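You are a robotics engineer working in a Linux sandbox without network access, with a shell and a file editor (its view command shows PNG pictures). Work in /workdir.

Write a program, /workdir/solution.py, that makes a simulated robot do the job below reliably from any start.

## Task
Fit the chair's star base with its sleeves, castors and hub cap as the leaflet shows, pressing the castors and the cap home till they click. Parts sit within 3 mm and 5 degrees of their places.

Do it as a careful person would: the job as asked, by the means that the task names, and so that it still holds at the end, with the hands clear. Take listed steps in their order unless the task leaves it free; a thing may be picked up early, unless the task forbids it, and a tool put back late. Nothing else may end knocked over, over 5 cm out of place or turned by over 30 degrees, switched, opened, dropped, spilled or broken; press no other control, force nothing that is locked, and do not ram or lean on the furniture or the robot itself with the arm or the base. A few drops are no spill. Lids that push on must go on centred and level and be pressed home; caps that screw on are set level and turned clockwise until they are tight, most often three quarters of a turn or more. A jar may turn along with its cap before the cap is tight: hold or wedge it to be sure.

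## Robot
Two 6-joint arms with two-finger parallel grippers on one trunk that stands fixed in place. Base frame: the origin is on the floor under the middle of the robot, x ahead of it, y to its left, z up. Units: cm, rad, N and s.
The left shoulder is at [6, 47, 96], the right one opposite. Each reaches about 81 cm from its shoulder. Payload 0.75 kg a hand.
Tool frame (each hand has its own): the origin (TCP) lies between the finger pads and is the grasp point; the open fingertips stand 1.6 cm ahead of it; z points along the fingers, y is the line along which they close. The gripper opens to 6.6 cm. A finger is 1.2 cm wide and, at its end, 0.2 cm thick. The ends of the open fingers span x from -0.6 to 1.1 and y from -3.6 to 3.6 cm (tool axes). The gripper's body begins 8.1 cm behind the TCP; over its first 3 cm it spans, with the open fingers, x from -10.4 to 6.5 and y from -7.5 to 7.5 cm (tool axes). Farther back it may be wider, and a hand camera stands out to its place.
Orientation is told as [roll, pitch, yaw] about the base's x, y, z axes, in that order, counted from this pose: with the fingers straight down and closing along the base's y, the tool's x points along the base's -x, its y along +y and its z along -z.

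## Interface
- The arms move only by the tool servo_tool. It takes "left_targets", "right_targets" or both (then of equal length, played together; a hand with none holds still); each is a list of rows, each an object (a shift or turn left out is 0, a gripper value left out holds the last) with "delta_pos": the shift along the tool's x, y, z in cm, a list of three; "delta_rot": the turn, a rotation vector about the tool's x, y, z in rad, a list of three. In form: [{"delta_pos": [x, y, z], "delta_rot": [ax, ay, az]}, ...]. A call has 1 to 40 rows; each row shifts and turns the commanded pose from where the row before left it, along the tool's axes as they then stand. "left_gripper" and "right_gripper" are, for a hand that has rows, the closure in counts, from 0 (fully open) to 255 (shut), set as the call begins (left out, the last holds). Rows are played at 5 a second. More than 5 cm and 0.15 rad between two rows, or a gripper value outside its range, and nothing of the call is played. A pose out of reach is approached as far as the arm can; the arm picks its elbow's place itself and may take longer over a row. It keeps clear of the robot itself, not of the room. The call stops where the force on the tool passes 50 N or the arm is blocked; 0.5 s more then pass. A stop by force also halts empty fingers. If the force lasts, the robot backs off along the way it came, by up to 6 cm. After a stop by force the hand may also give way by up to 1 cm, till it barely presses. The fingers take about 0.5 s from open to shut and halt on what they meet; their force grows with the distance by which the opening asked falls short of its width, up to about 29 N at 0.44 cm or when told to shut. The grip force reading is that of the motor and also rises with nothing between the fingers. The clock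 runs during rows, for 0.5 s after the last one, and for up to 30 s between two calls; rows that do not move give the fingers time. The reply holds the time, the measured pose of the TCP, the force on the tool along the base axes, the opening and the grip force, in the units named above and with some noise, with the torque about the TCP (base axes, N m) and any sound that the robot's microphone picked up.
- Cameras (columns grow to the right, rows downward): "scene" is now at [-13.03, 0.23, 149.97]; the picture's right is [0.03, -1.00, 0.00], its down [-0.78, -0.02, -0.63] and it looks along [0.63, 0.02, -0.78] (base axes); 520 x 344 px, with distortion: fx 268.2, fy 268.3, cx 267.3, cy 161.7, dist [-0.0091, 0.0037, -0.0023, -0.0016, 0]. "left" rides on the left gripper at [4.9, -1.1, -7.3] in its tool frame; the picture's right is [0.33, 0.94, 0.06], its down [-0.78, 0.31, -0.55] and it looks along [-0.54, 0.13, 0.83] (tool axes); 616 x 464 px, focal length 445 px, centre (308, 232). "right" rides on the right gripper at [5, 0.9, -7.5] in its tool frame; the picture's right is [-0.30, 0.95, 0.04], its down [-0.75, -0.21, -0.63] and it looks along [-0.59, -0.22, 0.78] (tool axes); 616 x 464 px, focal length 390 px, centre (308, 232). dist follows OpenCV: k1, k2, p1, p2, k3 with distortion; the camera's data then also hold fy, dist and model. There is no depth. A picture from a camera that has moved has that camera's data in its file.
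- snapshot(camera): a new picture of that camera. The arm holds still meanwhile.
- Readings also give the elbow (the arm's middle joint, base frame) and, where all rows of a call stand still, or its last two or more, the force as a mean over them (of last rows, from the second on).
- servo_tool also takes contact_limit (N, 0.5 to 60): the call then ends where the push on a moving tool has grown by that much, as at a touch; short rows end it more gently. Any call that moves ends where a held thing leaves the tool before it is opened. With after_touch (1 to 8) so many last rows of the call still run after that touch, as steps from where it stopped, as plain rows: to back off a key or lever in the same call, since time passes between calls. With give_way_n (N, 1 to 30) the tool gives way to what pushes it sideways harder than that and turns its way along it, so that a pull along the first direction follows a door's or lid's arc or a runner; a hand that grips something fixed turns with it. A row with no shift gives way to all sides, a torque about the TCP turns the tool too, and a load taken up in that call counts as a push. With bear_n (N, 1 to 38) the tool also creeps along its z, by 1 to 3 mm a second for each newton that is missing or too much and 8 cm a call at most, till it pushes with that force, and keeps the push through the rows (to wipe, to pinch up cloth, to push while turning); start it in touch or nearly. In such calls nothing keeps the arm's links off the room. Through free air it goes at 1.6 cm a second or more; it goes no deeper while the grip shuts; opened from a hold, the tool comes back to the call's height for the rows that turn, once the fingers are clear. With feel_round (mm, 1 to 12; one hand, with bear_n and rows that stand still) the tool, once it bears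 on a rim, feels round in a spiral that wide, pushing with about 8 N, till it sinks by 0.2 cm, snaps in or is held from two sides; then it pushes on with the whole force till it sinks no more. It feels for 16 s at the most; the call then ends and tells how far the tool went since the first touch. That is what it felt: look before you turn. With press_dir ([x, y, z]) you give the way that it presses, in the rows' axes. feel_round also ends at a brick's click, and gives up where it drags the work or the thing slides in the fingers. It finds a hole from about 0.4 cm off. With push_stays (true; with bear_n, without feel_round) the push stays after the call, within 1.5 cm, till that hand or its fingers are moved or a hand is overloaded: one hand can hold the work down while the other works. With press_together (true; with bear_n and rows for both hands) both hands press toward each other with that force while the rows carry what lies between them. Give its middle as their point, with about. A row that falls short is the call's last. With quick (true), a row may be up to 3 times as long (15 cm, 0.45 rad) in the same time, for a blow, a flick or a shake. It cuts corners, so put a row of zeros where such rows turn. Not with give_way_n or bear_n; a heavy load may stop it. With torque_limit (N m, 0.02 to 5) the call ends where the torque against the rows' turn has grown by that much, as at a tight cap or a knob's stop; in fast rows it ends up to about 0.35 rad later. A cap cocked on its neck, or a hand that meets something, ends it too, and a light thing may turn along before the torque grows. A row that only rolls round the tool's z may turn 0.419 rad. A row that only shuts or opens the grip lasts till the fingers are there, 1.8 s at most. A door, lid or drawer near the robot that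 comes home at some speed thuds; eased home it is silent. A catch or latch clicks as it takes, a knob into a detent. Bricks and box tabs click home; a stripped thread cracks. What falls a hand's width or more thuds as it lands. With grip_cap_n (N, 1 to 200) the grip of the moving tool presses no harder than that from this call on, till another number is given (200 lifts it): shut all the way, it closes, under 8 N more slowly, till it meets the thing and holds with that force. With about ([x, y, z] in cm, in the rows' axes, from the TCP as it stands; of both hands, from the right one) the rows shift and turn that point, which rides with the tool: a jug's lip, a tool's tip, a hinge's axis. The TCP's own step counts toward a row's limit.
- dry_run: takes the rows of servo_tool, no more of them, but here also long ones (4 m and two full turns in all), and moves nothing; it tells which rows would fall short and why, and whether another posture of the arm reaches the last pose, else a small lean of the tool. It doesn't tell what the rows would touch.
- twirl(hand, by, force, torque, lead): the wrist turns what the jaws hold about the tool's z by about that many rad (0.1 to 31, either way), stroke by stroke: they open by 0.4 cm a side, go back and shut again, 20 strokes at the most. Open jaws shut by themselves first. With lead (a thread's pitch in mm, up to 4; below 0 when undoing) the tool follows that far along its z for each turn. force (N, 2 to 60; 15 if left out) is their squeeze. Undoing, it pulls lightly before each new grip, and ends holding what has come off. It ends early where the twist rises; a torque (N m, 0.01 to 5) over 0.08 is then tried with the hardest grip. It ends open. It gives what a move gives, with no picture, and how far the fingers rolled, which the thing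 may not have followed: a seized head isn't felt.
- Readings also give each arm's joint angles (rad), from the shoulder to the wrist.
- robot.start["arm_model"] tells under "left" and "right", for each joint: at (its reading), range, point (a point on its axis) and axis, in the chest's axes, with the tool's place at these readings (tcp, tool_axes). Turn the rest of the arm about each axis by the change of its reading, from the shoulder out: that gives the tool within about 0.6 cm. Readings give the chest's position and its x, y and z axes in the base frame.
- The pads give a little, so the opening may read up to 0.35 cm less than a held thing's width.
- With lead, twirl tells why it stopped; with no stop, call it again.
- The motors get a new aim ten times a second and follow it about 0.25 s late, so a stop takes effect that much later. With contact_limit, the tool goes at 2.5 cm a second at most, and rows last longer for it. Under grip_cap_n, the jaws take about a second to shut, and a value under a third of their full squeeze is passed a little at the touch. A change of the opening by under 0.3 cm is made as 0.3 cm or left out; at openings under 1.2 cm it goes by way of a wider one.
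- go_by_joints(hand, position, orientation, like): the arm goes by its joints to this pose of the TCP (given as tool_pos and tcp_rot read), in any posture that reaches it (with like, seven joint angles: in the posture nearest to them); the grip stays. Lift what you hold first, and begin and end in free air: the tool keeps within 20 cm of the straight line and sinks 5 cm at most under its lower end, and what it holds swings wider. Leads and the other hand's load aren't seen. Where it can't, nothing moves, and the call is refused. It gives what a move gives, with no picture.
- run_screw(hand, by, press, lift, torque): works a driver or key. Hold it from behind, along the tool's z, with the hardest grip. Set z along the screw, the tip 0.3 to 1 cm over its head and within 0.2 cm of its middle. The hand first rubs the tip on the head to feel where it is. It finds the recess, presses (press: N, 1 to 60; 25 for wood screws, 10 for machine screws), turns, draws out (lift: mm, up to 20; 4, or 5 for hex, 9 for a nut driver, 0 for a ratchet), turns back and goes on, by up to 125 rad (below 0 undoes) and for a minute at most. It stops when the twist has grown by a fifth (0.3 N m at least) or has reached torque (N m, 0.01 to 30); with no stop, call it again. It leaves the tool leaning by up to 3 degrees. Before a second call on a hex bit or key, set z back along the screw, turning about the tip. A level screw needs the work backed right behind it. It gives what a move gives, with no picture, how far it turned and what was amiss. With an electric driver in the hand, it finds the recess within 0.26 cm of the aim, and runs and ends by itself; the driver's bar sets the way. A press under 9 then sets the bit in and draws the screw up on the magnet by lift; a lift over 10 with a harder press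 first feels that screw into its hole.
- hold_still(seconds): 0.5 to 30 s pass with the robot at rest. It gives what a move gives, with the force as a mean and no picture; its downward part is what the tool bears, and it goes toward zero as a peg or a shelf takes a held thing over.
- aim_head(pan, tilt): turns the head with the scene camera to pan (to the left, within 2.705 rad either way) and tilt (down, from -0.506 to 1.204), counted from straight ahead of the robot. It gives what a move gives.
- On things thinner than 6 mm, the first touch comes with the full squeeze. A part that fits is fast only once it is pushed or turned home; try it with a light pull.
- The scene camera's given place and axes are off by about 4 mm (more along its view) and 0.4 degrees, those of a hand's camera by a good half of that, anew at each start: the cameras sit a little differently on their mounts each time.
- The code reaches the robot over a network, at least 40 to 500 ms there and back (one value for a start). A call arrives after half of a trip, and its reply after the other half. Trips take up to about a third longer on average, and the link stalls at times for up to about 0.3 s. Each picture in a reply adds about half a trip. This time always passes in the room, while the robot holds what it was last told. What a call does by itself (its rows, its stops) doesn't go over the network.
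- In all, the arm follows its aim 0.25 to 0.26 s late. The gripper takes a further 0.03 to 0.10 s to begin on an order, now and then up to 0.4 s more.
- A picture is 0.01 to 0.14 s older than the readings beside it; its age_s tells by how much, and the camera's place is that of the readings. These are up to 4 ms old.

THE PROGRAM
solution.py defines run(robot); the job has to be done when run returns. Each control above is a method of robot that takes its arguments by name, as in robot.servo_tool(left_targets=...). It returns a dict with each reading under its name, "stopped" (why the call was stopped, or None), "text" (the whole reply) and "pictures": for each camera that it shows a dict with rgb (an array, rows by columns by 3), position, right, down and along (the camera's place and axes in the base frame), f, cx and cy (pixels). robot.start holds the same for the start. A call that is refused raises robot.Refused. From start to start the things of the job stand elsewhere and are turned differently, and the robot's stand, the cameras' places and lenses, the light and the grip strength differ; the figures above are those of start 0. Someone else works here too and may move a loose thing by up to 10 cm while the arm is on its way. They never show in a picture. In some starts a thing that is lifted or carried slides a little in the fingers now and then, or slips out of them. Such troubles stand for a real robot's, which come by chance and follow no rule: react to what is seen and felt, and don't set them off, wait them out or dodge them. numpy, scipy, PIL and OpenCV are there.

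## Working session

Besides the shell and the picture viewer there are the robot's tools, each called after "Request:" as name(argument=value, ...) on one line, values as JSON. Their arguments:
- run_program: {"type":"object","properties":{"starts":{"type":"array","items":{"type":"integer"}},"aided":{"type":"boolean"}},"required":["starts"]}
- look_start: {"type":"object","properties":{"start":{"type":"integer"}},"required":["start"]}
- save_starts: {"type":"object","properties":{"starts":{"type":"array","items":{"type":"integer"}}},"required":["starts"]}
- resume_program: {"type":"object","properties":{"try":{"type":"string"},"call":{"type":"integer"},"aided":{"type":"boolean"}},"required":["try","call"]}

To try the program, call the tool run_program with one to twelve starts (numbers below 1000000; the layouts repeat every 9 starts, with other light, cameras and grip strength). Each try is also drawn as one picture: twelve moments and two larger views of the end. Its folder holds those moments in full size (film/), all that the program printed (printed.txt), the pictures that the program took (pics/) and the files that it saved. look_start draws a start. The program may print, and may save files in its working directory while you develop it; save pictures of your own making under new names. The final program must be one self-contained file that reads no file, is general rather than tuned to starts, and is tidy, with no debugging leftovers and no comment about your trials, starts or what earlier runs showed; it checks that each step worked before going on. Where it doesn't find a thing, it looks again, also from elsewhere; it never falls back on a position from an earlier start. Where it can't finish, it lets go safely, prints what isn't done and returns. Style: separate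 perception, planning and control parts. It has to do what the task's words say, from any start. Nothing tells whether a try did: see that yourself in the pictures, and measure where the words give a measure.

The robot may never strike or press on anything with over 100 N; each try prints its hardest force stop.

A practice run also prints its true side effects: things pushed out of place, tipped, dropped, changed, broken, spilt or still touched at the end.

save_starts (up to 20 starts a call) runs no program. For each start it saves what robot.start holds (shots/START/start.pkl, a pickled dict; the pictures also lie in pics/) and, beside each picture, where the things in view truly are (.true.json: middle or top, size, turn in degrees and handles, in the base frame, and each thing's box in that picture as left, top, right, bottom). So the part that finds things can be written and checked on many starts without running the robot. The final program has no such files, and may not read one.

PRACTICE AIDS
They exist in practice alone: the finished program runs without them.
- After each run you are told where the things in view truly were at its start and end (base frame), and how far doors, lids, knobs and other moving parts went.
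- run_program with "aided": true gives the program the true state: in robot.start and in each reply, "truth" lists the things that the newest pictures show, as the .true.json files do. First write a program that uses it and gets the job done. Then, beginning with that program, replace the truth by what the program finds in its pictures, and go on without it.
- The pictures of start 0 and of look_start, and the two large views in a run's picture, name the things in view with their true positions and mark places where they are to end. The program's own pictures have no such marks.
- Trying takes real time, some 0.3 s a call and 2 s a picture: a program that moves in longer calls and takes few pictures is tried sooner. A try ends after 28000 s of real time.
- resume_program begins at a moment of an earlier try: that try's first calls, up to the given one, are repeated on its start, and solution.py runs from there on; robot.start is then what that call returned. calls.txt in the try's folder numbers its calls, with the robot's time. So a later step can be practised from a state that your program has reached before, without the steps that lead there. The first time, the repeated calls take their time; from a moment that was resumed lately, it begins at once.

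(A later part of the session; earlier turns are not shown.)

```bash
cd /workdir && cat src/35_belief.py src/60_control.py
```

```text
# ======================================================================================
# Perception: what is known of the robot's errors and the things' poses
# ======================================================================================

class Belief:
    """A Kalman filter over named groups of numbers."""

    def __init__(self):
        self.mean, self.cov, self.slots = np.zeros(0), np.zeros((0, 0)), {}

    def __getitem__(self, name):
        return self.mean[self.slots[name]]

    def reset(self, name, spread, mean=0.0):
        """Start a group afresh, unrelated to the others."""
        if name not in self.slots:
            self.slots[name] = np.arange(len(spread)) + len(self.mean)
            self.mean, self.cov = np.pad(self.mean, (0, len(spread))), np.pad(self.cov, (0, len(spread)))
        self.fade(name, 0.0, spread)
        self.mean[self.slots[name]] = mean

    def widen(self, name, spread):
        self.cov[self.slots[name], self.slots[name]] += np.square(spread)

    def fade(self, name, kept, spread):
        """Let a group drift back toward zero mean and its full spread."""
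        slot = self.slots[name]
        self.mean[slot] *= kept
        self.cov[slot] *= kept
        self.cov[:, slot] *= kept
        self.widen(name, np.sqrt(1 - kept**2) * np.asarray(spread))

    def linearise(self, function, names):
        """A pose that depends on some groups, and its rates of change with all numbers."""
        value, rates = function(), np.zeros((6, len(self.mean)))
        for index in np.concatenate([self.slots[name] for name in names]):
            self.mean[index] += 1e-5
            rates[:, index] = step_between(value, function()) / 1e-5
            self.mean[index] -= 1e-5
        return value, rates

    def absorb(self, rates, doubt, found):
        """Take in a match that was made under the given doubt."""
        gain = self.cov @ rates.T @ np.linalg.inv(doubt)
        self.mean += gain @ found.step
        self.cov -= gain @ (doubt - np.linalg.inv(np.linalg.inv(doubt) + found.information)) @ gain.T
        self.cov = (self.cov + self.cov.T) / 2


class Thing:
    """The base, a holder or a part.  Its carrier is None (the table), a hand's side or the base."""

    def __init__(self, kind):
        self.kind, self.carrier, self.anchor = kind, None, np.eye(4)
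        self.origin, self.width = None, None  # where a hand took it from, and its width between the fingers


class World:
    """The true poses of the tools, cameras and things, as far as the pictures have shown them."""

    OFFSETS = [0.02, 0.02, 0.025, 0.045, 0.045, 0.06, 0.015]  # each joint's zero, and the shoulder's sag
    WOBBLE = [0.0008, 0.001, 0.0012, 0.0015, 0.0015, 0.002]   # play that changes with the posture
    MOUNT = [0.2, 0.2, 0.3, 0.003, 0.003, 0.003]
    SAG = 0.01
    SHIFTED = [0.3, 0.3, 0.3, 0.05, 0.05, 0.05]               # doubts about a part's pose
    FALLEN = [0.8, 0.8, 0.6, 0.08, 0.08, 0.15]

    def __init__(self, start, linkages):
        self.linkages, self.belief = linkages, Belief()
        self.base, self.things = Thing(BASE), []
        self.mounts = {side: inverse(read_pose(start, side)) @ camera_pose(start["pictures"][side]) for side in SIDES}
        self.belief.reset("size", [0.035], 1.0)
        self.belief.reset("table", [1.5], linkages["left"].shoulder[2] - 22.0)
        self.belief.reset("scene", [0.4, 0.4, 0.8, 0.007, 0.007, 0.007])
        for side in SIDES:
            self.belief.reset(("offsets", side), self.OFFSETS)
            self.belief.reset(("wobble", side), self.WOBBLE)
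            self.belief.reset(("mount", side), self.MOUNT)

    @property
    def size(self):
        """The parts' size against their nominal one."""
        return self.belief["size"][0]

    @property
    def table(self):
        return self.belief["table"][0]

    def sized(self, point):
        return self.size * np.array(point, float)

    def joint_errors(self, side, q):
        """True joint angles less the ones that are read."""
        offsets = self.belief["offsets", side]
        errors = offsets[:6] + self.belief["wobble", side]
        errors[1] += (self.SAG + offsets[6]) * self.linkages[side].overhang(q)
        return errors

    def tool(self, side, q):
        return self.linkages[side].forward(q + self.joint_errors(side, q))

    def note_motion(self, side, change):
        self.belief.fade(("wobble", side), 0.98 * np.exp(-np.abs(change).max() / 0.4), self.WOBBLE)
        self.belief.widen(("offsets", side), np.full(7, 0.0006 * np.sqrt(np.abs(change).max())))

    def mount(self, side):
        return self.mounts[side] @ nudge(self.belief["mount", side])

    def camera(self, view):
        if view.camera == "scene":
            return view.told @ nudge(self.belief["scene"])
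        return self.tool(view.camera, view.joints[view.camera]) @ self.mount(view.camera)

    def carrier_pose(self, carrier, joints=None):
        if carrier is None:
            return shift(z=self.table)
        return self.tool(carrier, joints[carrier]) if carrier in SIDES else self.where(carrier)

    def local(self, thing):
        """A thing's pose on its carrier."""
        step = self.belief[thing]
        middle = pose(thing.anchor[:3, 3] + step[:3], (turn(*step[3:]) @ thing.anchor)[:3, :3])
        return middle @ pose(-self.sized(thing.kind.middle))

    def where(self, thing, joints=None):
        return self.carrier_pose(thing.carrier, joints) @ self.local(thing)

    def middle(self, thing):
        return moved(self.where(thing), self.sized(thing.kind.middle))

    def carried(self, carrier):
        return [thing for thing in self.things if thing.carrier == carrier]

    def loose(self, kind):
        return [thing for thing in self.carried(None) if thing.kind is kind]

    def missing(self, kind):
        return kind.count - sum(thing.kind is kind for thing in self.things)

    def put(self, thing, carrier, local, spread):
        """Set a thing's pose on a carrier; the spread is about its middle, in the carrier's axes."""
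        thing.carrier, thing.anchor = carrier, local @ pose(self.sized(thing.kind.middle))
        self.belief.reset(thing, spread)
        if thing not in self.things:
            self.things.append(thing)

    def forget(self, thing):
        self.things.remove(thing)

    def nominal(self, frame):
        """A pose in the camera's frame, scaled so that a part of nominal size looks the same."""
        return scaled(frame, 1 / self.size)

    def seen_at(self, thing, view):
        return self.nominal(inverse(self.camera(view)) @ self.where(thing, view.joints))

    def screens(self, view, thing):
        """What may hide a thing in a view."""
        screens = [(other.kind.shape, self.seen_at(other, view)) for other in self.things if other is not thing]
        for side in SIDES:
            tool = inverse(self.camera(view)) @ self.tool(side, view.joints[side])
            screens.append((fingers_shape(view.gaps[side] / self.size), self.nominal(tool)))
        return screens

    def beyond_fingers(self, view):
        if view.camera == "scene":
            return view
        return view.without(fingers_shape(view.gaps[view.camera]), inverse(self.mount(view.camera)))

    def see_fingers(self, view):
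        """Correct a hand camera's place on its hand by the fingers' outline."""
        frame, rates = self.belief.linearise(lambda: inverse(self.mount(view.camera)), [("mount", view.camera)])
        doubt = rates @ self.belief.cov @ rates.T + np.diag([0.03, 0.03, 0.05, 1e-3, 1e-3, 1e-3])**2
        found = match(view, fingers_shape(view.gaps[view.camera]), frame, doubt)
        if found.support > 0.5:
            self.belief.absorb(rates, doubt, found)
        return found.support > 0.5

    def compare(self, thing, view):
        """Fit a thing to a picture near its believed pose.  Gives what the belief needs to absorb the match."""
        names = ["size", "table", "scene", thing] + [thing.carrier] * isinstance(thing.carrier, Thing)
        names += product(("offsets", "wobble", "mount"), {view.camera, thing.carrier} & set(SIDES))
        frame, rates = self.belief.linearise(lambda: self.seen_at(thing, view), names)
        doubt = rates @ self.belief.cov @ rates.T + np.diag([0.012] * 3 + [0.01 / thing.kind.radius] * 3)**2
        screens = self.screens(view, thing)
        if thing.carrier == view.camera:
            return rates, doubt, match(view, shaded_shape(thing.kind), frame, doubt, screens)
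        return rates, doubt, match(self.beyond_fingers(view), thing.kind.shape, frame, doubt, screens)

    def see(self, thing, view, enough=0.6):
        """Look for a thing where it is believed to be; if it is there, correct the belief."""
        rates, doubt, found = self.compare(thing, view)
        if found.support < enough or found.count < 35:
            return False
        self.belief.absorb(rates, doubt, found)
        return True

    def find_collar(self, castor, view):
        """A castor's wheels look alike however it is turned about them: take the way in which its body shows."""
        free, screens, seen = self.beyond_fingers(view), self.screens(view, castor), self.seen_at(castor, view)

        def evidence(way):
            outline = outline_of(free, CASTOR_BODY, seen @ way, screens, 2.0)
            length = 2.0 * len(outline.points) * seen[2, 3] / view.focal[0]
            return length and length * (likeness(free, outline, moved(seen @ way, outline.points), 2.0) - 0.22)

        best = max((pose(AXLE) @ turn(z=flip) @ turn(y=swing) @ pose(-AXLE)
                    for flip in (0, np.pi) for swing in np.arange(0, 2 * np.pi, 0.05)), key=evidence)
        if twist(best, pose()) > 0.12 and evidence(best) > evidence(pose()) + 0.6:
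            self.put(castor, None, self.local(castor) @ scaled(best, self.size), self.SHIFTED)
            self.see(castor, view)

    def sightings(self, kind, view, rests, centre, radius):
        """Places near a point where a picture may show a thing of this kind, each with a few poses on the table."""
        ground = shift(centre[0], centre[1])
        seen = self.nominal(inverse(self.camera(view)) @ shift(z=self.table) @ ground)
        return [[ground @ scaled(frame, self.size) for frame in place]
                for place in likely_poses(self.beyond_fingers(view), kind, rests, seen, radius)]

    def discover_base(self, view, centre, radius):
        """Search a picture for the base.  Its legs keep their numbers; the first starts out toward the robot."""
        first_leg = heading(self.where(self.base)[:, 0]) if self.base in self.things else np.pi
        for frame, *_ in self.sightings(BASE, view, BASE.rests, centre, radius)[:1]:
            legs_on = np.rint(wrapped(first_leg - heading(frame[:, 0])) / LEG_STEP)
            self.put(self.base, None, frame @ turn(z=legs_on * LEG_STEP), [2, 2, 0, 0, 0, 0.04])
            return self.see(self.base, view, 0.5)
        return False

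    def discover(self, kind, view, centre, radius, fallen):
        """Search a picture for things of a kind that are not known yet, and that may have fallen."""
        rests, spread = kind.rests, [0.8, 0.8, 0.5 * bool(kind.foot), 0.01, 0.01, 0.12]
        if fallen and kind.falls:
            rests = rests + [shift(z=level) @ fall for level in (0, kind.holder_top) for fall in kind.falls]
            spread = self.FALLEN

        def support(frame):
            self.put(thing, None, frame, spread)
            found = self.compare(thing, view)[-1]
            return found.support * found.count / (found.count + 20)

        for place in self.sightings(kind, view, rests, centre, radius)[:10]:
            if not self.missing(kind):
                break
            thing = Thing(kind)
            self.put(thing, None, place[0], spread)
            if not self.is_double(thing, view):
                self.put(thing, None, max(place, key=support), spread)
                if fallen and kind is CASTOR and self.see(thing, view):
                    self.find_collar(thing, view)
                if self.see(thing, view, 0.75) and not self.is_double(thing, view):
                    continue
            self.forget(thing)

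    def is_double(self, thing, view):
        """Whether another thing of its kind is known on the line of sight to a thing."""
        eye = self.camera(view)[:3, 3]
        sight = unit(self.middle(thing) - eye)
        return any(np.linalg.norm(np.cross(sight, self.middle(other) - eye)) < 0.8 * thing.kind.radius
                   for other in self.things
                   if other is not thing and other.kind is thing.kind and other.carrier not in SIDES)

    def obstacles(self, ignored=None):
        """The things that no hand holds, each as its kind and the pose that leads into its frame."""
        return [(thing.kind, inverse(self.where(thing)))
                for thing in self.things if thing is not ignored and thing.carrier not in SIDES]


# ======================================================================================
# Control: moving the soft arms to true poses
# ======================================================================================

STIFFNESS = np.array([43.0, 265.0, 227.0, 10.0, 37.0, 10.4])  # of the joints, in N m / rad
# How far each joint sags from its aim, and how far it trails it: outright, and for each m of overhang.
SAG = np.array([[0, 2.2, 7.5, 0, 0, 0], [0, 50.0, 0, 0, 0, 0]]) * 1e-3
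DEAD_BAND = np.array([[2.8, 6.0, 7.3, 2.5, 3.6, 3.5], [0, 31.0, 0, 0, 0, 0]]) * 1e-3
TRIM_RATE = np.array([0.04, 0.35, 0.15, 0.04, 0.1, 0.04])
ROWS_PER_CALL, LONGEST_ROW = 40, (4.8, 0.145)


def read_pose(reply, side):
    return pose(reply[side + "_tool_pos"], Rotation.from_euler("xyz", reply[side + "_tcp_rot"]).as_matrix()) @ DOWN


def closure(gap):
    """The gripper's count for an opening."""
    return int(np.clip(round(255 * (1 - gap / OPEN_GAP)), 0, 255))


def rows_along(courses):
    """For each list of poses the rows that lead along it, in step with the others."""
    rows = [[] for _ in courses]
    for steps in zip(*([step_between(*pair) for pair in zip(course, course[1:])] for course in courses)):
        parts = int(1 + (np.linalg.norm(np.reshape(steps, (-1, 2, 3)), axis=-1) / LONGEST_ROW).max())
        for (own, step), i in product(zip(rows, steps), range(parts)):
            part = step_between(nudge(step * i / parts), nudge(step * (i + 1) / parts))
            own.append({"delta_pos": part[:3].tolist(), "delta_rot": part[3:].tolist()})
    return rows


class Arm:
    """One arm's readings and the pose that its motors aim at."""

    def __init__(self, side, start):
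        self.side = side
        self.linkage = Linkage(start["arm_model"][side], start["chest position"])
        self.aim, self.aim_known = read_pose(start, side), False
        self.way, self.push = np.zeros(6), 0.0  # each joint's sense of motion, from -1 to 1; the downward force
        self.trims = np.zeros((2, 6))           # learnt leads for joints that go backward and forward
        self.gap, self.last_hold = OPEN_GAP, None  # the opening; where the fingers last had room for a part
        self.read(start)

    def read(self, reply):
        self.q = self.linkage.solve(read_pose(reply, self.side))
        if self.gap > 1.0:
            self.last_hold = reply[self.side + "_tool_pos"]
        self.gap = reply[self.side + "_finger_gap"]

    def lead(self, q):
        """What must be added to the joints' aim against their sag and friction."""
        load = np.array([1, self.linkage.overhang(q)])
        trim = self.trims.mean(0) + self.way * (self.trims[1] - self.trims[0]) / 2
        return self.way * (load @ DEAD_BAND) - load @ SAG + trim

    def learn(self, goal):
        """Trim the leads by what a move through free air has missed."""
        self.trims += [self.way < -0.95, self.way > 0.95] * TRIM_RATE * np.clip(goal - self.q, -0.01, 0.01)

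    def aims_for(self, course, push=0.0):
        """The aims that take the joints through a list of angles, while the downward push grows to a force."""
        aims, last = [], self.q
        for q, force in zip(course, np.linspace(self.push, push, len(course) + 1)[1:]):
            self.way = np.clip(0.7 * self.way + (q - last) / 0.004, -1, 1)
            aims.append(self.linkage.forward(q + self.lead(q) + force * self.linkage.levers(q, FINGERTIP) / STIFFNESS))
            last = q
        self.push = push
        return aims


class Rig:
    """The robot, commanded in true poses."""

    def __init__(self, robot):
        self.robot = robot
        self.arms = {side: Arm(side, robot.start) for side in SIDES}
        self.world = World(robot.start, {side: arm.linkage for side, arm in self.arms.items()})
        self.planner, self.clicks = Planner(self.world), 0

    def joints(self):
        return {side: arm.q for side, arm in self.arms.items()}

    def tool(self, side):
        return self.world.tool(side, self.arms[side].q)

    def readings_for(self, side, tool):
        """The joint readings at which the tool truly has a pose, as far as the joints' limits allow."""
        linkage = self.arms[side].linkage
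        q, (lowest, highest) = linkage.solve(tool), linkage.limits.T
        return np.clip(q - self.world.joint_errors(side, q), lowest + LEEWAY / 2, highest - LEEWAY / 2)

    def call(self, control, **arguments):
        try:
            reply = getattr(self.robot, control)(**arguments)
        except self.robot.Refused as refusal:
            raise Trouble(f"{control} was refused: {refusal}") from None
        for side, arm in self.arms.items():
            before = arm.q
            arm.read(reply)
            self.world.note_motion(side, arm.q - before)
        self.clicks += any(sound in str(reply.get("heard")) for sound in ("snap", "click"))
        return reply

    def look(self, camera):
        picture = self.robot.snapshot(camera=camera)["pictures"][camera]
        if camera in SIDES:
            arm = self.arms[camera]
            arm.q = arm.linkage.solve(camera_pose(picture) @ inverse(self.world.mounts[camera]))
        return View(camera, picture, self.joints(), {side: arm.gap for side, arm in self.arms.items()})

    def play(self, aims, rest=2, gap=None, **options):
        """Send lists of aims, of equal length, for one or both hands; then rest for some rows."""
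        courses = [[self.arms[side].aim] + course for side, course in aims.items()]
        targets = {}
        for side, course, rows in zip(aims, courses, rows_along(courses)):
            targets[side + "_targets"], self.arms[side].aim = rows + [{}] * rest, course[-1]
            if gap is not None:
                options[side + "_gripper"] = closure(gap)
        for first in range(0, max(map(len, targets.values())), ROWS_PER_CALL):
            portion = {name: rows[first:first + ROWS_PER_CALL] for name, rows in targets.items()}
            reply = self.call("servo_tool", **portion, **options)
            if reply["stopped"] or "out of reach" in reply["text"]:
                for arm in self.arms.values():
                    arm.aim, arm.aim_known, arm.push = arm.linkage.forward(arm.q + arm.lead(arm.q)), False, 0.0
                break
        return reply

    def follow(self, paths, push=0.0, **options):
        """Take one or both tools through lists of true poses."""
        courses = {side: [self.readings_for(side, tool) for tool in path] for side, path in paths.items()}
        reply = self.play({side: self.arms[side].aims_for(courses[side], push) for side in paths}, **options)
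        for side, course in courses.items():
            if len(paths) == 1 and not push and self.arms[side].aim_known:
                self.arms[side].learn(course[-1])
        return reply

    def glide(self, side, goal, stride=0.7, **options):
        """Go straight to a pose, or from far away by way of the air above it."""
        if not self.arms[side].aim_known:
            self.lift(side, 2)
        if apart(self.tool(side)[:, 3], goal[:, 3]) > 16 or twist(self.tool(side), goal) > 0.7:
            self.travel(side, self.planner.within_reach(side, shift(z=2) @ goal))
        self.follow({side: line(self.tool(side), goal, stride)}, **options)

    def ease_off(self, side, tool):
        """Stop pushing at a pose, without pulling."""
        arm, q = self.arms[side], self.readings_for(side, tool)
        arm.way, arm.push = np.zeros(6), 0.0
        self.play({side: line(arm.aim, arm.linkage.forward(q + arm.lead(q)), 1.0)})

    def lift(self, side, height, **options):
        tool = self.tool(side)
        self.follow({side: line(tool, self.planner.within_reach(side, shift(z=height) @ tool), 0.7)}, **options)
        self.renew_aim(side)

    def travel(self, side, goal, **options):
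        """Go to a pose in free air.  A wide miss means that the motors' aim is not what it is taken for."""
        arm = self.arms[side]
        self.renew_aim(side)
        for _ in range(2):
            self.follow({side: self.planner.route(side, self.tool(side), goal)}, **options)
            if arm.aim_known:
                arm.aim_known = np.abs(self.readings_for(side, goal) - arm.q).max() < 0.03
                return
            self.lift(side, 3)
        raise Trouble(f"the {side} arm's way is blocked")

    def park(self, side):
        self.travel(side, self.planner.parking(side))

    def grip(self, side, gap, **options):
        return self.play({side: []}, gap=gap, **options)

    def renew_aim(self, side):
        """After a stop the motors' aim is not known: set it outright.  The hand must be in free air."""
        arm = self.arms[side]
        if not arm.aim_known:
            arm.way = np.zeros(6)
            aim = arm.linkage.forward(arm.q + arm.lead(arm.q))
            self.call("go_by_joints", hand=side, position=aim[:3, 3].tolist(), like=arm.linkage.as_read(arm.q),
                      orientation=Rotation.from_matrix((aim @ DOWN)[:3, :3]).as_euler("xyz").tolist())
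            arm.aim, arm.aim_known = aim, True
```

```bash
cd /workdir && cat src/50_planning.py src/70_scout.py
```

```text
# ======================================================================================
# Planning
# ======================================================================================

REACH = 58.3          # from shoulder to wrist, with some bend left in the elbow
FULL_REACH = 59.9     # with the elbow almost straight
HEADROOM = 13.5       # above the table, clear of a base that has its castors
ROBOT_FRONT = 21.0    # the robot's platform ends here
LEEWAY = np.array([0.15, 0.06, 0.15, 0.15, 0.15, 0.15])  # kept from the joints' limits

AMPLE = 2.0           # more room than this is no better
DETOUR = 2.0          # the cost of laying a part down to take it anew
HOPELESS = 8.0        # the cost from which a grasp is not tried

Seat = namedtuple("Seat", "kind name point")  # the point is in the base's frame
Stopover = namedtuple("Stopover", "release rest")  # the poses in which a part is let go and comes to lie
# The hold is the tool in the part's frame.  The hand goes on to the seat with a yaw, or else to a stopover.
Grasp = namedtuple("Grasp", "cost hold grip yaw stopover", defaults=(None,) * 4)


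def leg_seat(kind, leg):
    height = SOCKET_TOP + BEVEL + SLEEVE_TOP * (kind is CASTOR)
    return Seat(kind, f"{kind.name} of leg {leg % 5 + 1}", moved(turn(z=leg * LEG_STEP), [LEG_LENGTH, 0, height]))


HUB_SEAT = Seat(CAP, "hub cap", np.array([0, 0, HUB_TOP]))


def outward(side):
    return 1 if side == "left" else -1


def backed(tool, distance):
    """A tool's pose, drawn back halfway between straight up and along its fingers."""
    return pose(distance * unit([0, 0, 1] - tool[:3, 2])) @ tool


def righted(tool):
    """A tool's pose, tilted so little that its camera looks down on the work."""
    axis = unit(np.cross(tool[:3, 2], [0, 0, -1]))
    return tool @ turn(*(max(np.pi - lean(tool) - 0.45, 0) * axis @ tool[:3, :3]))


def promising(grasps):
    return sorted((grasp for grasp in grasps if grasp.cost < HOPELESS), key=lambda grasp: grasp.cost)


def cheapest(grasps):
    return min(grasps, key=lambda grasp: grasp.cost, default=Grasp(np.inf))


@lru_cache
def hand_points(gap):
    """Points on the fingers as they begin to close, the camera and the gripper's body, in the tool's frame."""
    fingers = [(x, side * (gap / 2 + y), FINGERTIP[2] - back) for back in (0, 1, 2, 3.5, 5, 7) for side in (1, -1)
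               for x in (-0.36 * back, 0.55, 1.1 + 0.18 * back) for y in (-0.8, -0.3, 0.2 + 0.42 * back)]
    camera = product((4.0, 6.5), (-3, 0, 3), (-6.5,))
    body = product(np.linspace(-10.4, 6.5, 8), np.linspace(-7.5, 7.5, 9), (-8.1, -11.1))
    return np.array([*fingers, *camera, *body])


class Planner:
    """Chooses poses and paths for the hands from what is known of the world."""

    def __init__(self, world):
        self.world = world

    def bearing(self, side, point):
        return heading(point - self.world.linkages[side].shoulder)

    def stretch(self, side, tool):
        return np.linalg.norm(self.world.linkages[side].wrist(tool))

    def seat_point(self, seat):
        return moved(self.world.where(self.world.base), self.world.sized(seat.point))

    def opening(self, width):
        return min(round(self.world.size * width + 2.0, 1), OPEN_GAP)

    def parking(self, side):
        return hand_pose([28, 42 * outward(side), self.world.table + 28])

    def within_reach(self, side, tool):
        """The pose, drawn toward the shoulder if it is too far from it."""
        wrist = self.world.linkages[side].wrist(tool)
        excess = max(np.hypot(*wrist[:2]) - np.sqrt(REACH**2 - wrist[2]**2), 0)
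        return shift(*(-excess * unit(wrist[:2]))) @ tool

    def room_at(self, points, obstacles):
        """About how far some points keep from obstacles."""
        size, room = self.world.size, AMPLE
        for kind, back in obstacles:
            theirs = moved(back, points) / size
            theirs = theirs[np.linalg.norm(theirs - kind.middle, axis=1) < kind.radius + 1.3 * kind.foot + AMPLE]
            if len(theirs):
                room = min(room, *(size * piece.distance(theirs) for piece in solids(kind.shape)))
        return room

    def room(self, tool, gap, obstacles):
        """About how far the hand keeps from the table, the robot's platform and obstacles."""
        world, points = self.world, moved(tool, hand_points(gap))
        platform = np.maximum(points[:, 0] - ROBOT_FRONT, points[:, 2] - world.linkages["left"].shoulder[2] + 12.5)
        return min(points[:, 2].min() - world.table, platform.min(), self.room_at(points, obstacles))

    def facing(self, side, target, sight, tool):
        """A tool's pose, shifted so that the target lies at a point of its camera's frame."""
        return self.within_reach(side, pose(target - moved(tool @ self.world.mount(side), sight)) @ tool)

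    def viewpoint(self, side, target, distance, swing=0.0, tilt=0.0):
        tool = hand_pose(target, self.bearing(side, target) + swing, tilt)
        return self.facing(side, target, (0, 0, distance), tool)

    def stand_off(self, side, target, tool):
        """A pose from which to look at a target, with a free way between it and the air above a working pose."""
        above, lowest = backed(tool, 4), self.facing(side, target, (0, 0, 18), righted(tool))
        obstacles = self.world.obstacles()
        wanted = min(self.room(above, OPEN_GAP, obstacles), 1.5)
        for height in range(12):
            end = self.within_reach(side, shift(z=height) @ lowest)
            if all(self.room(stage, OPEN_GAP, obstacles) >= wanted for stage in line(above, end, 2.0)):
                break
        return end

    def route(self, side, start, goal):
        """Up, across and down, so that the fingers and what they hold pass over all that is on the table."""
        world, linkage = self.world, self.world.linkages[side]
        ends = [FINGERTIP] + [moved(world.local(part), [0, 0, -part.kind.foot]) for part in world.carried(side)]
        level = world.table + HEADROOM + np.linalg.norm(ends, axis=1).max()
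        first, second = (self.within_reach(side, shift(z=max(level - end[2, 3], 0)) @ end) for end in (start, goal))
        joints = linkage.solve(first), linkage.solve(second)
        count = len(line(first, second)) + 1
        across = [self.within_reach(side, pose(position, linkage.forward(q)[:3, :3])) for position, q in
                  zip(np.linspace(first[:3, 3], second[:3, 3], count), np.linspace(*joints, count))]
        return line(start, first, 2.0) + across[1:] + line(second, goal, 2.0)

    def awkwardness(self, side, tool, gap, obstacles):
        """A cost for working at a pose: infinite if the arm cannot, high where the hand has little room."""
        if tool[2, 2] > -0.55 or abs(tool[2, 1]) > 0.5:
            return np.inf
        linkage = self.world.linkages[side]
        q, stretch = linkage.solve(tool), max(self.stretch(side, tool), self.stretch(side, shift(z=4) @ tool))
        leeway = np.minimum(q - linkage.limits[:, 0], linkage.limits[:, 1] - q)
        if stretch > FULL_REACH or (leeway < LEEWAY).any() or q[4] < 0.25 or abs(q[3]) > 1.85:
            return np.inf
        room = self.room(tool, gap, obstacles)
        return (2 * max(0.5 - room, 0) + 8 * max(0.15 - room, 0) + 2 * abs(tool[2, 1])
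                + 0.1 * abs(q[5]) + 0.1 * abs(q[3]) + 0.08 * max(stretch + 2 - REACH, 0) + max(stretch - REACH, 0))

    def hold(self, grip, tilt):
        return scaled(grip.frame, self.world.size) @ hand_pose((0, 0, 0), 0.0, tilt) @ pose(-PAD)

    def averted(self, seat, yaw):
        """By how much a hand that faces along yaw at a seat is turned away from the hub."""
        return 0.0 if seat.kind is CAP else wrapped(yaw - heading(self.seat_point(HUB_SEAT) - self.seat_point(seat)))

    def lookout(self, side, part, seat, yaw):
        """A pose from which the camera sees a seat and the base past the part that is held for it."""
        point, averted = self.seat_point(seat), self.averted(seat, yaw)
        tool = self.placing(part, point + [0, 0, part.kind.foot + 4], yaw - averted + np.clip(averted, -1.1, 1.1))
        if part.kind is not CASTOR and lean(tool) > 2.7:
            return self.within_reach(side, shift(z=1) @ tool)
        aside = self.facing(side, point, (-4 * outward(side), -8, 19), righted(tool))
        return self.within_reach(side, shift(z=max(tool[2, 3] - aside[2, 3], 0)) @ aside)

    def approaches(self, side, seat):
        """For each tilt of the hand: the cost of bringing a part to a seat with the base in sight, and the best yaw."""
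        kind, point, obstacles = seat.kind, self.seat_point(seat), self.world.obstacles()
        grip, yaws = kind.grips[0], self.bearing(side, point) + np.arange(-3, 4) * 0.35

        def cost(tilt, yaw):
            tool = pose(point + [0, 0, 0.8]) @ turn(z=yaw) @ self.hold(grip, tilt)
            return (self.awkwardness(side, tool, self.opening(grip.width), obstacles)
                    + abs(tilt - kind.tilt) + max(abs(self.averted(seat, yaw)) - 1.2, 0))

        return {tilt: min((cost(tilt, yaw), yaw) for yaw in yaws) for tilt in np.arange(0.1, 0.91, 0.05)}

    def grasps(self, side, kind, frame, approaches, obstacles):
        """The ways to take a part from a pose and bring it straight home."""
        return [Grasp(cost + grip.cost + self.awkwardness(side, frame @ hold, self.opening(grip.width), obstacles),
                      hold, grip, yaw)
                for grip in kind.grips if lean(grip.frame) < 0.01
                for tilt, (cost, yaw) in approaches.items() for hold in [self.hold(grip, tilt)]]

    def stopovers(self, kind, obstacles):
        """The ways to lay a part on the table between the base's legs."""
        world, points = self.world, np.vstack([piece.corners[::6] for piece in kind.shape])
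        places = [moved(world.where(world.base) @ turn(z=(leg + 0.5) * LEG_STEP), [radius, 0, 0])
                  for leg in range(5) for radius in (19, 24)]
        drops = [(fall, fall) for fall in kind.falls]
        drops += [(way, max(kind.falls, key=lambda fall: fall[:3, 2] @ way[:3, 2])) for way in kind.tipped]
        stopovers = [Stopover(*(pose(place) @ scaled(way, world.size) for way in drop))
                     for place in places for drop in drops]
        return [stopover for stopover in stopovers if self.room_at(moved(stopover.rest, points), obstacles) >= AMPLE]

    def grasp(self, side, part, approaches):
        """How to hold a part so that the hand can bring it home, or else lay it down in a handier way."""
        kind, frame, obstacles = part.kind, self.world.where(part), self.world.obstacles(part)
        best = cheapest(self.grasps(side, kind, frame, approaches, obstacles))
        if best.cost < DETOUR:
            return best

        def effort(tool, grip):
            return self.awkwardness(side, tool, self.opening(grip.width), obstacles) + 0.5 * (np.pi - lean(tool))

        pickups = [Grasp(grip.cost / 2 + effort(frame @ hold, grip), hold, grip)
                   for grip in kind.grips for tilt in np.arange(0, grip.arc, 0.1) for hold in [self.hold(grip, tilt)]]
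        sequels = [cheapest(self.grasps(side, kind, stopover.rest, approaches, obstacles))._replace(stopover=stopover)
                   for stopover in self.stopovers(kind, obstacles)]
        for sequel, pickup in product(promising(sequels), promising(pickups)):
            cost = pickup.cost + sequel.cost + 0.5
            if cost < min(best.cost, HOPELESS):
                release = sequel.stopover.release @ turn(z=-pickup.grip.spin)
                cost += effort(release @ pickup.hold, pickup.grip)
                best = cheapest([best, pickup._replace(cost=cost, stopover=Stopover(release, sequel.stopover.rest))])
        return best

    def next_part(self, side, parts, approaches):
        """A part that lies between the base's legs; else the nearest, unless another is much easier to take."""
        world, costs = self.world, []
        hub, shoulder = world.middle(world.base), world.linkages[side].shoulder
        parts = [part for part in parts if apart(world.middle(part), hub) < world.size * BASE.radius] or parts
        parts = sorted(parts, key=lambda part: apart(world.middle(part), shoulder))
        for part in parts:
            costs.append(self.grasp(side, part, approaches).cost)
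            if costs[-1] < DETOUR:
                break
        return parts[np.argmin(costs)]

    def bearing_pose(self, side, part, home):
        """The tool whose fingertips bear on a part from above when that is home."""
        kind, obstacles = part.kind, self.world.obstacles(part)
        crown = home @ pose(self.world.sized(kind.crown) * [1, 0, 1])
        tools = [crown @ pose(rotation=self.hold(grip, tilt)[:3, :3]) @ pose(-FINGER_CORNER)
                 for grip in kind.grips if not grip.cost for tilt in np.arange(0.1, 0.91, 0.05)]
        return min(tools, key=lambda tool: self.awkwardness(side, tool, 2 * kind.crown[1], obstacles) - lean(tool))

    def placing(self, part, point, yaw):
        """The tool's pose at which the part that it holds stands upright at a point."""
        local = self.world.local(part)
        up = local[:3, 2]
        across = unit(np.array([0, 1, 0]) - up * up[1])
        return pose(point) @ turn(z=yaw) @ inverse(pose(local[:3, 3], np.c_[np.cross(across, up), across, up]))

    def hand_for(self, part):
        return "left" if self.world.middle(part)[1] > self.world.middle(self.world.base)[1] else "right"

    def leg_hold(self, leg, tilt):
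        """The tool that grips a leg just behind its socket, in the base's frame."""
        return turn(z=leg * LEG_STEP) @ hand_pose(self.world.sized(LEG_GRIP), np.pi, tilt) @ pose(-FINGERTIP)

    def working_pose(self):
        """Where on the table the base, its first leg toward the robot, is easiest to reach; close to where it lies."""
        world, hub = self.world, self.world.middle(self.world.base)
        others = [world.middle(thing) for thing in world.carried(None) if thing is not world.base]
        room = min([BASE.radius * world.size + 7.5] + [apart(hub, other) for other in others])
        holds = [("left", -1), ("left", 0), ("right", 0), ("right", 1)]
        shoulders = [world.linkages[self.hand_for(cap)].shoulder for cap in world.loose(CAP)]

        def strain(frame):
            stretches = [self.stretch(side, frame @ self.leg_hold(leg, 0.45)) for side, leg in holds]
            stretches += [apart(frame[:3, 3], shoulder) - 10 for shoulder in shoulders]
            return np.logaddexp.reduce(stretches + [52]) + 0.2 * apart(frame[:3, 3], hub) + abs(frame[1, 0])

        places = [hub + [x, y, 0] for x, y in product(range(-4, 1), range(-9, 10))]
        frames = [pose(place) @ turn(z=np.pi + bias) for place in places for bias in np.linspace(-0.3, 0.3, 13)
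                  if all(apart(place, other) >= room for other in others)]
        return shift(z=-world.table) @ min(frames, key=strain)

    def turning_hold(self, side, leg, course):
        """The hold on a leg that a hand can keep while the base runs through a course."""
        obstacles = self.world.obstacles(self.world.base)

        def strain(tilt):
            tools = [frame @ self.leg_hold(leg, tilt) for frame in course[::2] + course[-1:]]
            return (min(max(self.awkwardness(side, tool, OPEN_GAP, obstacles) for tool in tools), 10) + tilt
                    + max(max(self.stretch(side, tool) for tool in tools) - REACH, 0))

        return self.leg_hold(leg, min(np.arange(0.1, 0.8, 0.05), key=strain))


# ======================================================================================
# The job: looking round
# ======================================================================================

IN_HAND = np.array([0.3, 0.03, 0.3, 0.01, 0.1, 0.01])     # how far a part may slide between the fingers
PIVOTING = np.array([0.08, 0.03, 0.08, 0.01, 0.1, 0.01])  # how far a light touch may move it there
LOOSE = np.array([0.15, 0.15, 0.08, 0.015, 0.015, 0.03])  # how far a loose part may shift unnoticed
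ON_TABLE = np.array([0.15, 0.15, 0, 0, 0, 0.006])         # how far the base may creep while it is worked on


class Scout:
    """Takes the cameras to where they can find the base and the parts."""

    def __init__(self, rig):
        self.rig, self.world, self.planner = rig, rig.world, rig.planner

    def view_from(self, side, tool, **options):
        self.rig.travel(side, tool, **options)
        return self.rig.look(side)

    def overviews(self, centre):
        """Pictures of the table, from elsewhere each time."""
        yield self.rig.look("scene")
        if "head pan, tilt" in self.rig.robot.start:
            for pan, tilt in ((0.0, 0.85), (0.35, 0.75), (-0.35, 0.75)):
                self.rig.call("aim_head", pan=pan, tilt=tilt)
                yield self.rig.look("scene")
        for side in SIDES:
            view = self.view_from(side, self.planner.viewpoint(side, centre, 50))
            self.rig.park(side)
            yield view

    def find_base(self):
        for side in SIDES:
            self.rig.park(side)
        centre = np.array([58.0, 0.0, self.world.table])
        if not any(self.world.discover_base(view, centre, 32) for view in self.overviews(centre)):
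            raise Trouble("the base is nowhere to be seen")

    def check_base(self, side):
        """Look where the base lies, and give the picture.  If it has gone, find it and follow it with the hand."""
        world, base = self.world, self.world.base
        stance = inverse(world.where(base)) @ self.rig.tool(side)
        for height in (None, 0, 6):
            if height is not None:
                self.find_base()
                self.rig.travel(side, self.planner.within_reach(side, shift(z=height) @ world.where(base) @ stance))
            view = self.rig.look(side)
            world.belief.widen(base, ON_TABLE)
            if world.see(base, view):
                return view
        raise Trouble(f"the {side} camera does not find the base")

    def inspect(self, side, part):
        """Whether a part is on the base, as seen from here or else from two other sides."""
        for swing in (None, 0.6, -0.6):
            if swing is not None:
                self.rig.travel(side, self.planner.viewpoint(side, self.world.middle(part), 25, swing))
            if self.world.see(part, self.check_base(side)):
                return True
        return False

    def calibrate(self, side):
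        """Learn an arm's errors by looking at its fingers, and at the base from several postures."""
        hub = self.world.middle(self.world.base)
        seen = 0
        for aside, distance, swing, tilt in ((0, 42, 0, 0), (0.5, 32, -0.5, 0.15), (-0.5, 30, 0.55, 0.2),
                                             (0.2, 26, 0.1, 0.35), (-0.3, 38, -0.3, 0), (0.3, 38, 0.4, 0)):
            target = moved(pose(hub) @ turn(z=self.planner.bearing(side, hub) + aside), [-10, 0, LEG_TOP])
            view = self.view_from(side, self.planner.viewpoint(side, target, distance, swing, tilt), gap=OPEN_GAP)
            self.world.see_fingers(view)
            seen += self.world.see(self.world.base, view, 0.7)
            if seen == 4:
                return
        if seen < 2:
            raise Trouble(f"the {side} camera does not find the base")

    def glance(self, side, kinds, place, swing, fallen):
        world, target = self.world, np.array([place[0], place[1], self.world.table + 3])
        view = self.view_from(side, self.planner.viewpoint(side, target, 33, swing), gap=OPEN_GAP)
        for thing in world.carried(None):
            world.see(thing, view, 0.75)
        for kind in kinds:
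            world.discover(kind, view, target, 18, fallen)

    def spots(self, lanes, rows):
        """Places on both sides of the base, each with the hand that looks there."""
        hub = self.world.middle(self.world.base)
        return [(side, (ahead, hub[1] + lane * outward(side))) for lane, side, ahead in product(lanes, SIDES, rows)]

    def search(self, side, kind, place):
        """Look for a lost part at a place and round it, from up to three sides."""
        nearby = sorted(self.spots((16, 38, 56), (34, 52, 70)), key=lambda spot: apart(spot[1], place))
        for swing, (side, place) in product((0.0, 0.7, -0.7), [(side, place)] + nearby[1:5]):
            if self.world.missing(kind):
                self.glance(side, [kind], place, swing, True)

    def find_parts(self, kinds, fallen):
        """Search the table: first where parts are set out ready, then all over and from other sides."""
        tour = [(spot, 0.0, fallen) for spot in self.spots((38, 52), (41, 58))]
        tour += [(spot, swing, True) for swing in (0.6, -0.6) for spot in self.spots((38, 56, 14), (34, 52, 70))]
        for (side, place), swing, fallen in tour:
            wanted = [kind for kind in kinds if self.world.missing(kind)]
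            if wanted:
                self.glance(side, wanted, place, swing, fallen)

    def find_holder(self, holder, parts):
        """Look for the rack or the block round the parts that it holds."""
        for swing in (0.0, 0.6, -0.6):
            if parts and self.world.missing(holder):
                side, centre = self.planner.hand_for(parts[0]), np.mean([self.world.middle(part) for part in parts], 0)
                view = self.view_from(side, self.planner.viewpoint(side, centre, 42, swing, -0.3))
                self.world.discover(holder, view, centre, 5, False)
```

```bash
cd /workdir && cat src/80_job.py; cat dev/g.sh dev/t.sh dev/b.sh; ls runs | tail -15
```

```text
# ======================================================================================
# The job: fitting the parts
# ======================================================================================

class Setback(Trouble):
    """An attempt did not work, and another may."""


class Fitter:
    """Fits the parts to the base."""

    def __init__(self, robot):
        self.rig = Rig(robot)
        self.world, self.planner, self.scout = self.rig.world, self.rig.planner, Scout(self.rig)
        self.undone = [leg_seat(kind, leg).name for kind in (SLEEVE, CASTOR) for leg in range(5)] + [HUB_SEAT.name]
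        self.near_leg, self.working_pose = 0, None

    def assemble(self):
        self.get_bearings()
        self.fit_all_legs(SLEEVE)
        self.fit_all_legs(CASTOR)
        self.fit(self.hand_for(CAP), HUB_SEAT)

    def get_bearings(self):
        self.scout.find_base()
        for side in SIDES:
            self.scout.calibrate(side)
            self.rig.park(side)
        self.scout.find_parts((SLEEVE, CAP, CASTOR), False)
        for holder, kind in ((RACK, SLEEVE), (BLOCK, CASTOR)):
            self.scout.find_holder(holder, self.world.loose(kind))
        for side in SIDES:
            self.rig.park(side)
        self.working_pose = self.planner.working_pose()

    def loose(self, kind):
        if not self.world.loose(kind):
            self.scout.find_parts([kind], True)
        if not self.world.loose(kind):
            raise Trouble(f"no loose {kind.name} can be found")
        return self.world.loose(kind)

    def hand_for(self, kind):
        return self.planner.hand_for(self.loose(kind)[0])

    def fit_all_legs(self, kind):
        """Serve the leg on the hand's own side, and bring the next one there; the last is served in front."""
        side = self.hand_for(kind)
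        way, first = -outward(side), self.near_leg
        for number in range(5):
            if 0 < number < 4:
                self.turn_base(way)
                self.rig.park(next(other for other in SIDES if other != side))
            self.fit(side, leg_seat(kind, first + way * (1 - number)))
        self.rig.park(side)

    # Turning the base

    def turn_base(self, way):
        """Turn the base on by one leg, anticlockwise if way is 1, with a hand on each of two legs."""
        world = self.world
        legs = {"left": self.near_leg - (way > 0), "right": self.near_leg + (way < 0)}
        self.near_leg -= way
        goal = self.working_pose @ turn(z=-self.near_leg * LEG_STEP)
        for _ in range(5):
            self.drag_base(legs, goal)
            miss = step_between(goal, world.local(world.base))
            if np.hypot(*miss[:2]) < 3.5 and abs(miss[5]) < 0.16:
                return
        raise Trouble("the base does not turn")

    def drag_base(self, legs, goal):
        rig, world, planner, base = self.rig, self.world, self.planner, self.world.base

        def course():
            return [world.where(base)] + line(world.where(base), shift(z=world.table) @ goal, 1.0, 0.1)

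        def stand_off(side):
            tool = world.where(base) @ holds[side]
            return planner.stand_off(side, tool[:3, 3], tool)

        holds = {side: planner.turning_hold(side, leg, course()) for side, leg in legs.items()}
        for side in SIDES:
            rig.travel(side, stand_off(side), gap=OPEN_GAP)
            self.scout.check_base(side)
        for side in SIDES:
            rig.glide(side, shift(z=3.5) @ world.where(base) @ holds[side])
            rig.glide(side, world.where(base) @ holds[side])
        rig.play({side: [] for side in SIDES}, rest=4, gap=0.0)
        if all(self.holds(side, LEG_WIDTH) for side in SIDES):
            rig.follow({side: [frame @ holds[side] for frame in course()] for side in SIDES}, rest=0)
            frame = np.mean([rig.tool(side) @ inverse(holds[side]) for side in SIDES], axis=0)
            world.put(base, None, shift(*frame[:2, 3]) @ turn(z=heading(frame[:, 0])), [1.5, 1.5, 0, 0, 0, 0.07])
        rig.play({side: [] for side in SIDES}, rest=3, gap=OPEN_GAP)
        for side in SIDES:
            rig.lift(side, 4.5)
        for side in SIDES:
            rig.glide(side, stand_off(side), 2.0)
            self.scout.check_base(side)

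    # Fitting one part

    def fit(self, side, seat):
        for _ in range(8):
            try:
                part, grasp = self.take(side, seat)
                if grasp.stopover is not None:
                    self.set_down(side, part, *grasp.stopover)
                    continue
                self.insert(side, part, seat, grasp.yaw)
                self.undone.remove(seat.name)
                return
            except Setback as setback:
                print(f"{seat.name}: {setback}; trying again")
        raise Trouble(f"the {seat.name} does not go on")

    def lose(self, side, part, place, reason):
        """Look round a place for a part that is not where it should be."""
        self.world.forget(part)
        self.rig.lift(side, 3, gap=OPEN_GAP)
        self.scout.search(side, part.kind, place)
        return Setback(reason)

    def holds(self, side, width):
        return abs(self.rig.arms[side].gap - self.world.size * width) < 0.45

    def check_loose(self, side, part):
        """See where and how a loose part lies."""
        view = self.rig.look(side)
        self.world.belief.widen(part, LOOSE)
        if not self.world.see(part, view):
            raise self.lose(side, part, self.world.middle(part), "the part is not where it was")
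        if part.kind is CASTOR:
            self.world.find_collar(part, view)

    def approach(self, side, seat):
        """Choose a part for a seat and how to take it, after a close look from where the hand will come."""
        rig, world, planner = self.rig, self.world, self.planner
        approaches = planner.approaches(side, seat)
        part = planner.next_part(side, self.loose(seat.kind), approaches)
        grasp = self.choose_grasp(side, part, approaches)
        for _ in range(3):
            rig.travel(side, planner.stand_off(side, world.middle(part), world.where(part) @ grasp.hold), gap=OPEN_GAP)
            self.check_loose(side, part)
            grasp = self.choose_grasp(side, part, approaches)
            if twist(rig.tool(side), righted(world.where(part) @ grasp.hold)) < 0.6:
                break
        return part, grasp

    def choose_grasp(self, side, part, approaches):
        grasp = self.planner.grasp(side, part, approaches)
        if grasp.cost > HOPELESS:
            raise Trouble(f"the {side} hand cannot get at a {part.kind.name}")
        return grasp

    def take(self, side, seat):
        """Pick up a part for a seat."""
        rig, world = self.rig, self.world
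        part, grasp = self.approach(side, seat)
        part.width = grasp.grip.width
        rig.glide(side, backed(world.where(part) @ grasp.hold, 3.4))
        for _ in range(3):
            self.check_loose(side, part)
            tool = world.where(part) @ grasp.hold
            if (np.abs(step_between(tool, rig.tool(side))[:3]) < [0.25, 0.3, 0.2]).all():
                break
            rig.glide(side, tool, gap=self.planner.opening(part.width))
        part.origin, local = world.where(part), inverse(rig.tool(side)) @ world.where(part)
        rig.grip(side, 0.0, rest=4)
        if not self.holds(side, part.width):
            self.let_go(side, part)
            raise self.lose(side, part, world.middle(part), "the fingers missed the part")
        local[1, 3] -= moved(local @ grasp.hold, PAD)[1]
        world.put(part, side, local, [0.1, 0.08, 0.1, 0.02, 0.03, 0.02])
        rig.lift(side, 4)
        return part, grasp

    def let_go(self, side, part):
        self.rig.grip(side, self.planner.opening(part.width), rest=3)

    def check_held(self, side, part, view=None, doubts=(IN_HAND, 3 * IN_HAND)):
        """See where the part sits in the fingers; give the picture."""
        if not self.holds(side, part.width):
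            raise self.lose(side, part, self.rig.arms[side].last_hold, "the part slipped out of the fingers")
        view = view or self.rig.look(side)
        for doubt in doubts:
            self.world.belief.widen(part, doubt)
            if self.world.see(part, view, 0.7):
                break
        return view

    def height_over(self, part, seat):
        return self.world.where(part, self.rig.joints())[2, 3] - self.planner.seat_point(seat)[2]

    def insert(self, side, part, seat, yaw):
        """Carry the held part to its seat, put it in, press it home and let go."""
        rig, world, planner, kind = self.rig, self.world, self.planner, seat.kind
        foot, clicks = world.size * kind.foot, rig.clicks

        def at(height):
            return planner.placing(part, planner.seat_point(seat) + [0, 0, height], yaw)

        self.check_held(side, part)
        rig.travel(side, planner.lookout(side, part, seat, yaw))
        for _ in range(5):
            self.check_held(side, part, self.scout.check_base(side))
            rig.glide(side, at(foot + 3.5), 1.5)
            rig.glide(side, at(foot + 1.8))
            world.see(world.base, self.check_held(side, part))
            for _ in range(3):
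                rig.glide(side, at(foot + 0.6), 0.35)
                tip = moved(world.where(part, rig.joints()), [0, 0, -foot])
                if apart(tip, planner.seat_point(seat)) < 0.12:
                    break
            rig.glide(side, at(max(foot - 1.0, 0.2)), 0.25)
            self.check_held(side, part, doubts=[PIVOTING])
            if self.height_over(part, seat) < foot - 0.3:
                break
            rig.glide(side, at(foot + 3.5))
        else:
            self.put_back(side, part)
            raise Setback("the part does not enter its seat")
        if kind is CASTOR:
            self.press(side, at(0), clicks)
        else:
            rig.glide(side, at(0.2), 0.3)
        self.let_go(side, part)
        self.make_sure(side, part, seat, clicks)

    def press(self, side, tool, clicks, forces=(6, 14, 22, 30, 38)):
        """Push down ever harder at a pose till there is a click or the fingers slip past it; then ease off."""
        rig = self.rig
        for force in forces:
            path = line(rig.tool(side), tool, 0.3) if force == forces[0] else [tool] * 3
            reply = rig.follow({side: path}, push=force)
            if rig.clicks > clicks or reply["stopped"] or rig.tool(side)[2, 3] < tool[2, 3] - 1.0:
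                break
        rig.ease_off(side, tool)
        self.world.belief.widen(self.world.base, ON_TABLE * force / 12)

    def make_sure(self, side, part, seat, clicks):
        """Look whether a part that was let go is home, and bear down on it if it is not."""
        rig, world, planner, kind = self.rig, self.world, self.planner, seat.kind
        tool, local = rig.tool(side), inverse(world.where(world.base)) @ world.where(part, rig.joints())
        home = pose(world.sized(seat.point)) @ turn(z=heading(local[:, 0]))
        for _ in range(3):
            world.put(part, world.base, home, [0.1, 0.1, 0.4, 0.03, 0.03, 0.08])
            rig.lift(side, 4)
            rig.glide(side, planner.stand_off(side, world.middle(part), tool), 2.0, gap=OPEN_GAP)
            clicked = kind.clicks and rig.clicks > clicks
            if not self.scout.inspect(side, part) and not clicked:
                raise self.lose(side, part, planner.seat_point(seat), "the part is not in its seat")
            local = world.local(part)
            misfit = max(np.linalg.norm(local[:3, 3] - home[:3, 3]) / 0.22, lean(local) / 0.07)
            if clicked == kind.clicks and misfit < 1 + clicked:
                return
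            tool = planner.bearing_pose(side, part, world.where(world.base) @ home)
            rig.glide(side, shift(z=local[2, 3] - home[2, 3] + 1.2) @ tool, gap=2 * world.size * kind.crown[1])
            self.press(side, tool, clicks, (6, 14, 22, 30, 38, 44) if kind.clicks else (8, 20))
        raise Trouble(f"the {seat.name} does not go home")

    def set_down(self, side, part, release, rest):
        """Let a held part go at a pose from which it comes to rest."""
        rig, world = self.rig, self.world
        rig.lift(side, 3)
        rig.travel(side, self.planner.within_reach(side, shift(z=4) @ release @ inverse(world.local(part))))
        self.check_held(side, part)
        rig.glide(side, shift(z=0.1) @ release @ inverse(world.local(part)), 0.3)
        self.let_go(side, part)
        world.put(part, None, shift(z=-world.table) @ rest, world.FALLEN)
        rig.lift(side, 4)

    def put_back(self, side, part):
        self.set_down(side, part, part.origin, part.origin)

    def stand_clear(self):
        for side in SIDES:
            for part in self.world.carried(side):
                self.put_back(side, part)
            self.rig.lift(side, 3)
        for side in SIDES:
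            self.rig.park(side)


def run(robot):
    fitter = Fitter(robot)
    for stage in (fitter.assemble, fitter.stand_clear):
        try:
            stage()
        except Trouble as trouble:
            print(f"Stopped: {trouble}.")
    print("Not done: " + ", ".join(fitter.undone) if fitter.undone else "All parts are fitted.")
grep -E 'GRASP|PRINT|SABOT|HEIGHT|HOME|!!|COLLAR' /workdir/runs/$1/trace.txt | awk '{k=$0; sub(/^\[[0-9]+ [0-9]+s\]/,"",k); if(k!=p) print; p=k}' | grep -v 'cost 0.[0-3]. hold tilt \(6\|17\) ' | sed 's/ [0-9]*s\]/]/; s/; trying again//; s/  */ /g; s/; the commanded.*//; s/hold tilt/tilt/; s/hand lean/lean/' | awk -v a=${2:-0} -v b=${3:-9999} '{n=substr($1,2)+0} n>=a&&n<=b' | cut -c1-190
awk -v a=$2 -v b=$3 '{n=substr($1,2)+0} n>=a&&n<=b' /workdir/runs/$1/trace.txt | cut -c1-${W:-200}
cd /workdir; cat src/[1-8]*.py > dev/final.py; cat dev/final.py dev/debug.py dev/trace.py $@ > dev/fw.py; cp dev/fw.py solution.py; python3 -c "import solution"
024_start132
024_start133
024_start134
025_start135
025_start136
025_start137
025_start138
025_start139
025_start140
025_start141
025_start142
025_start143
025_start144
025_start145
025_start146
```

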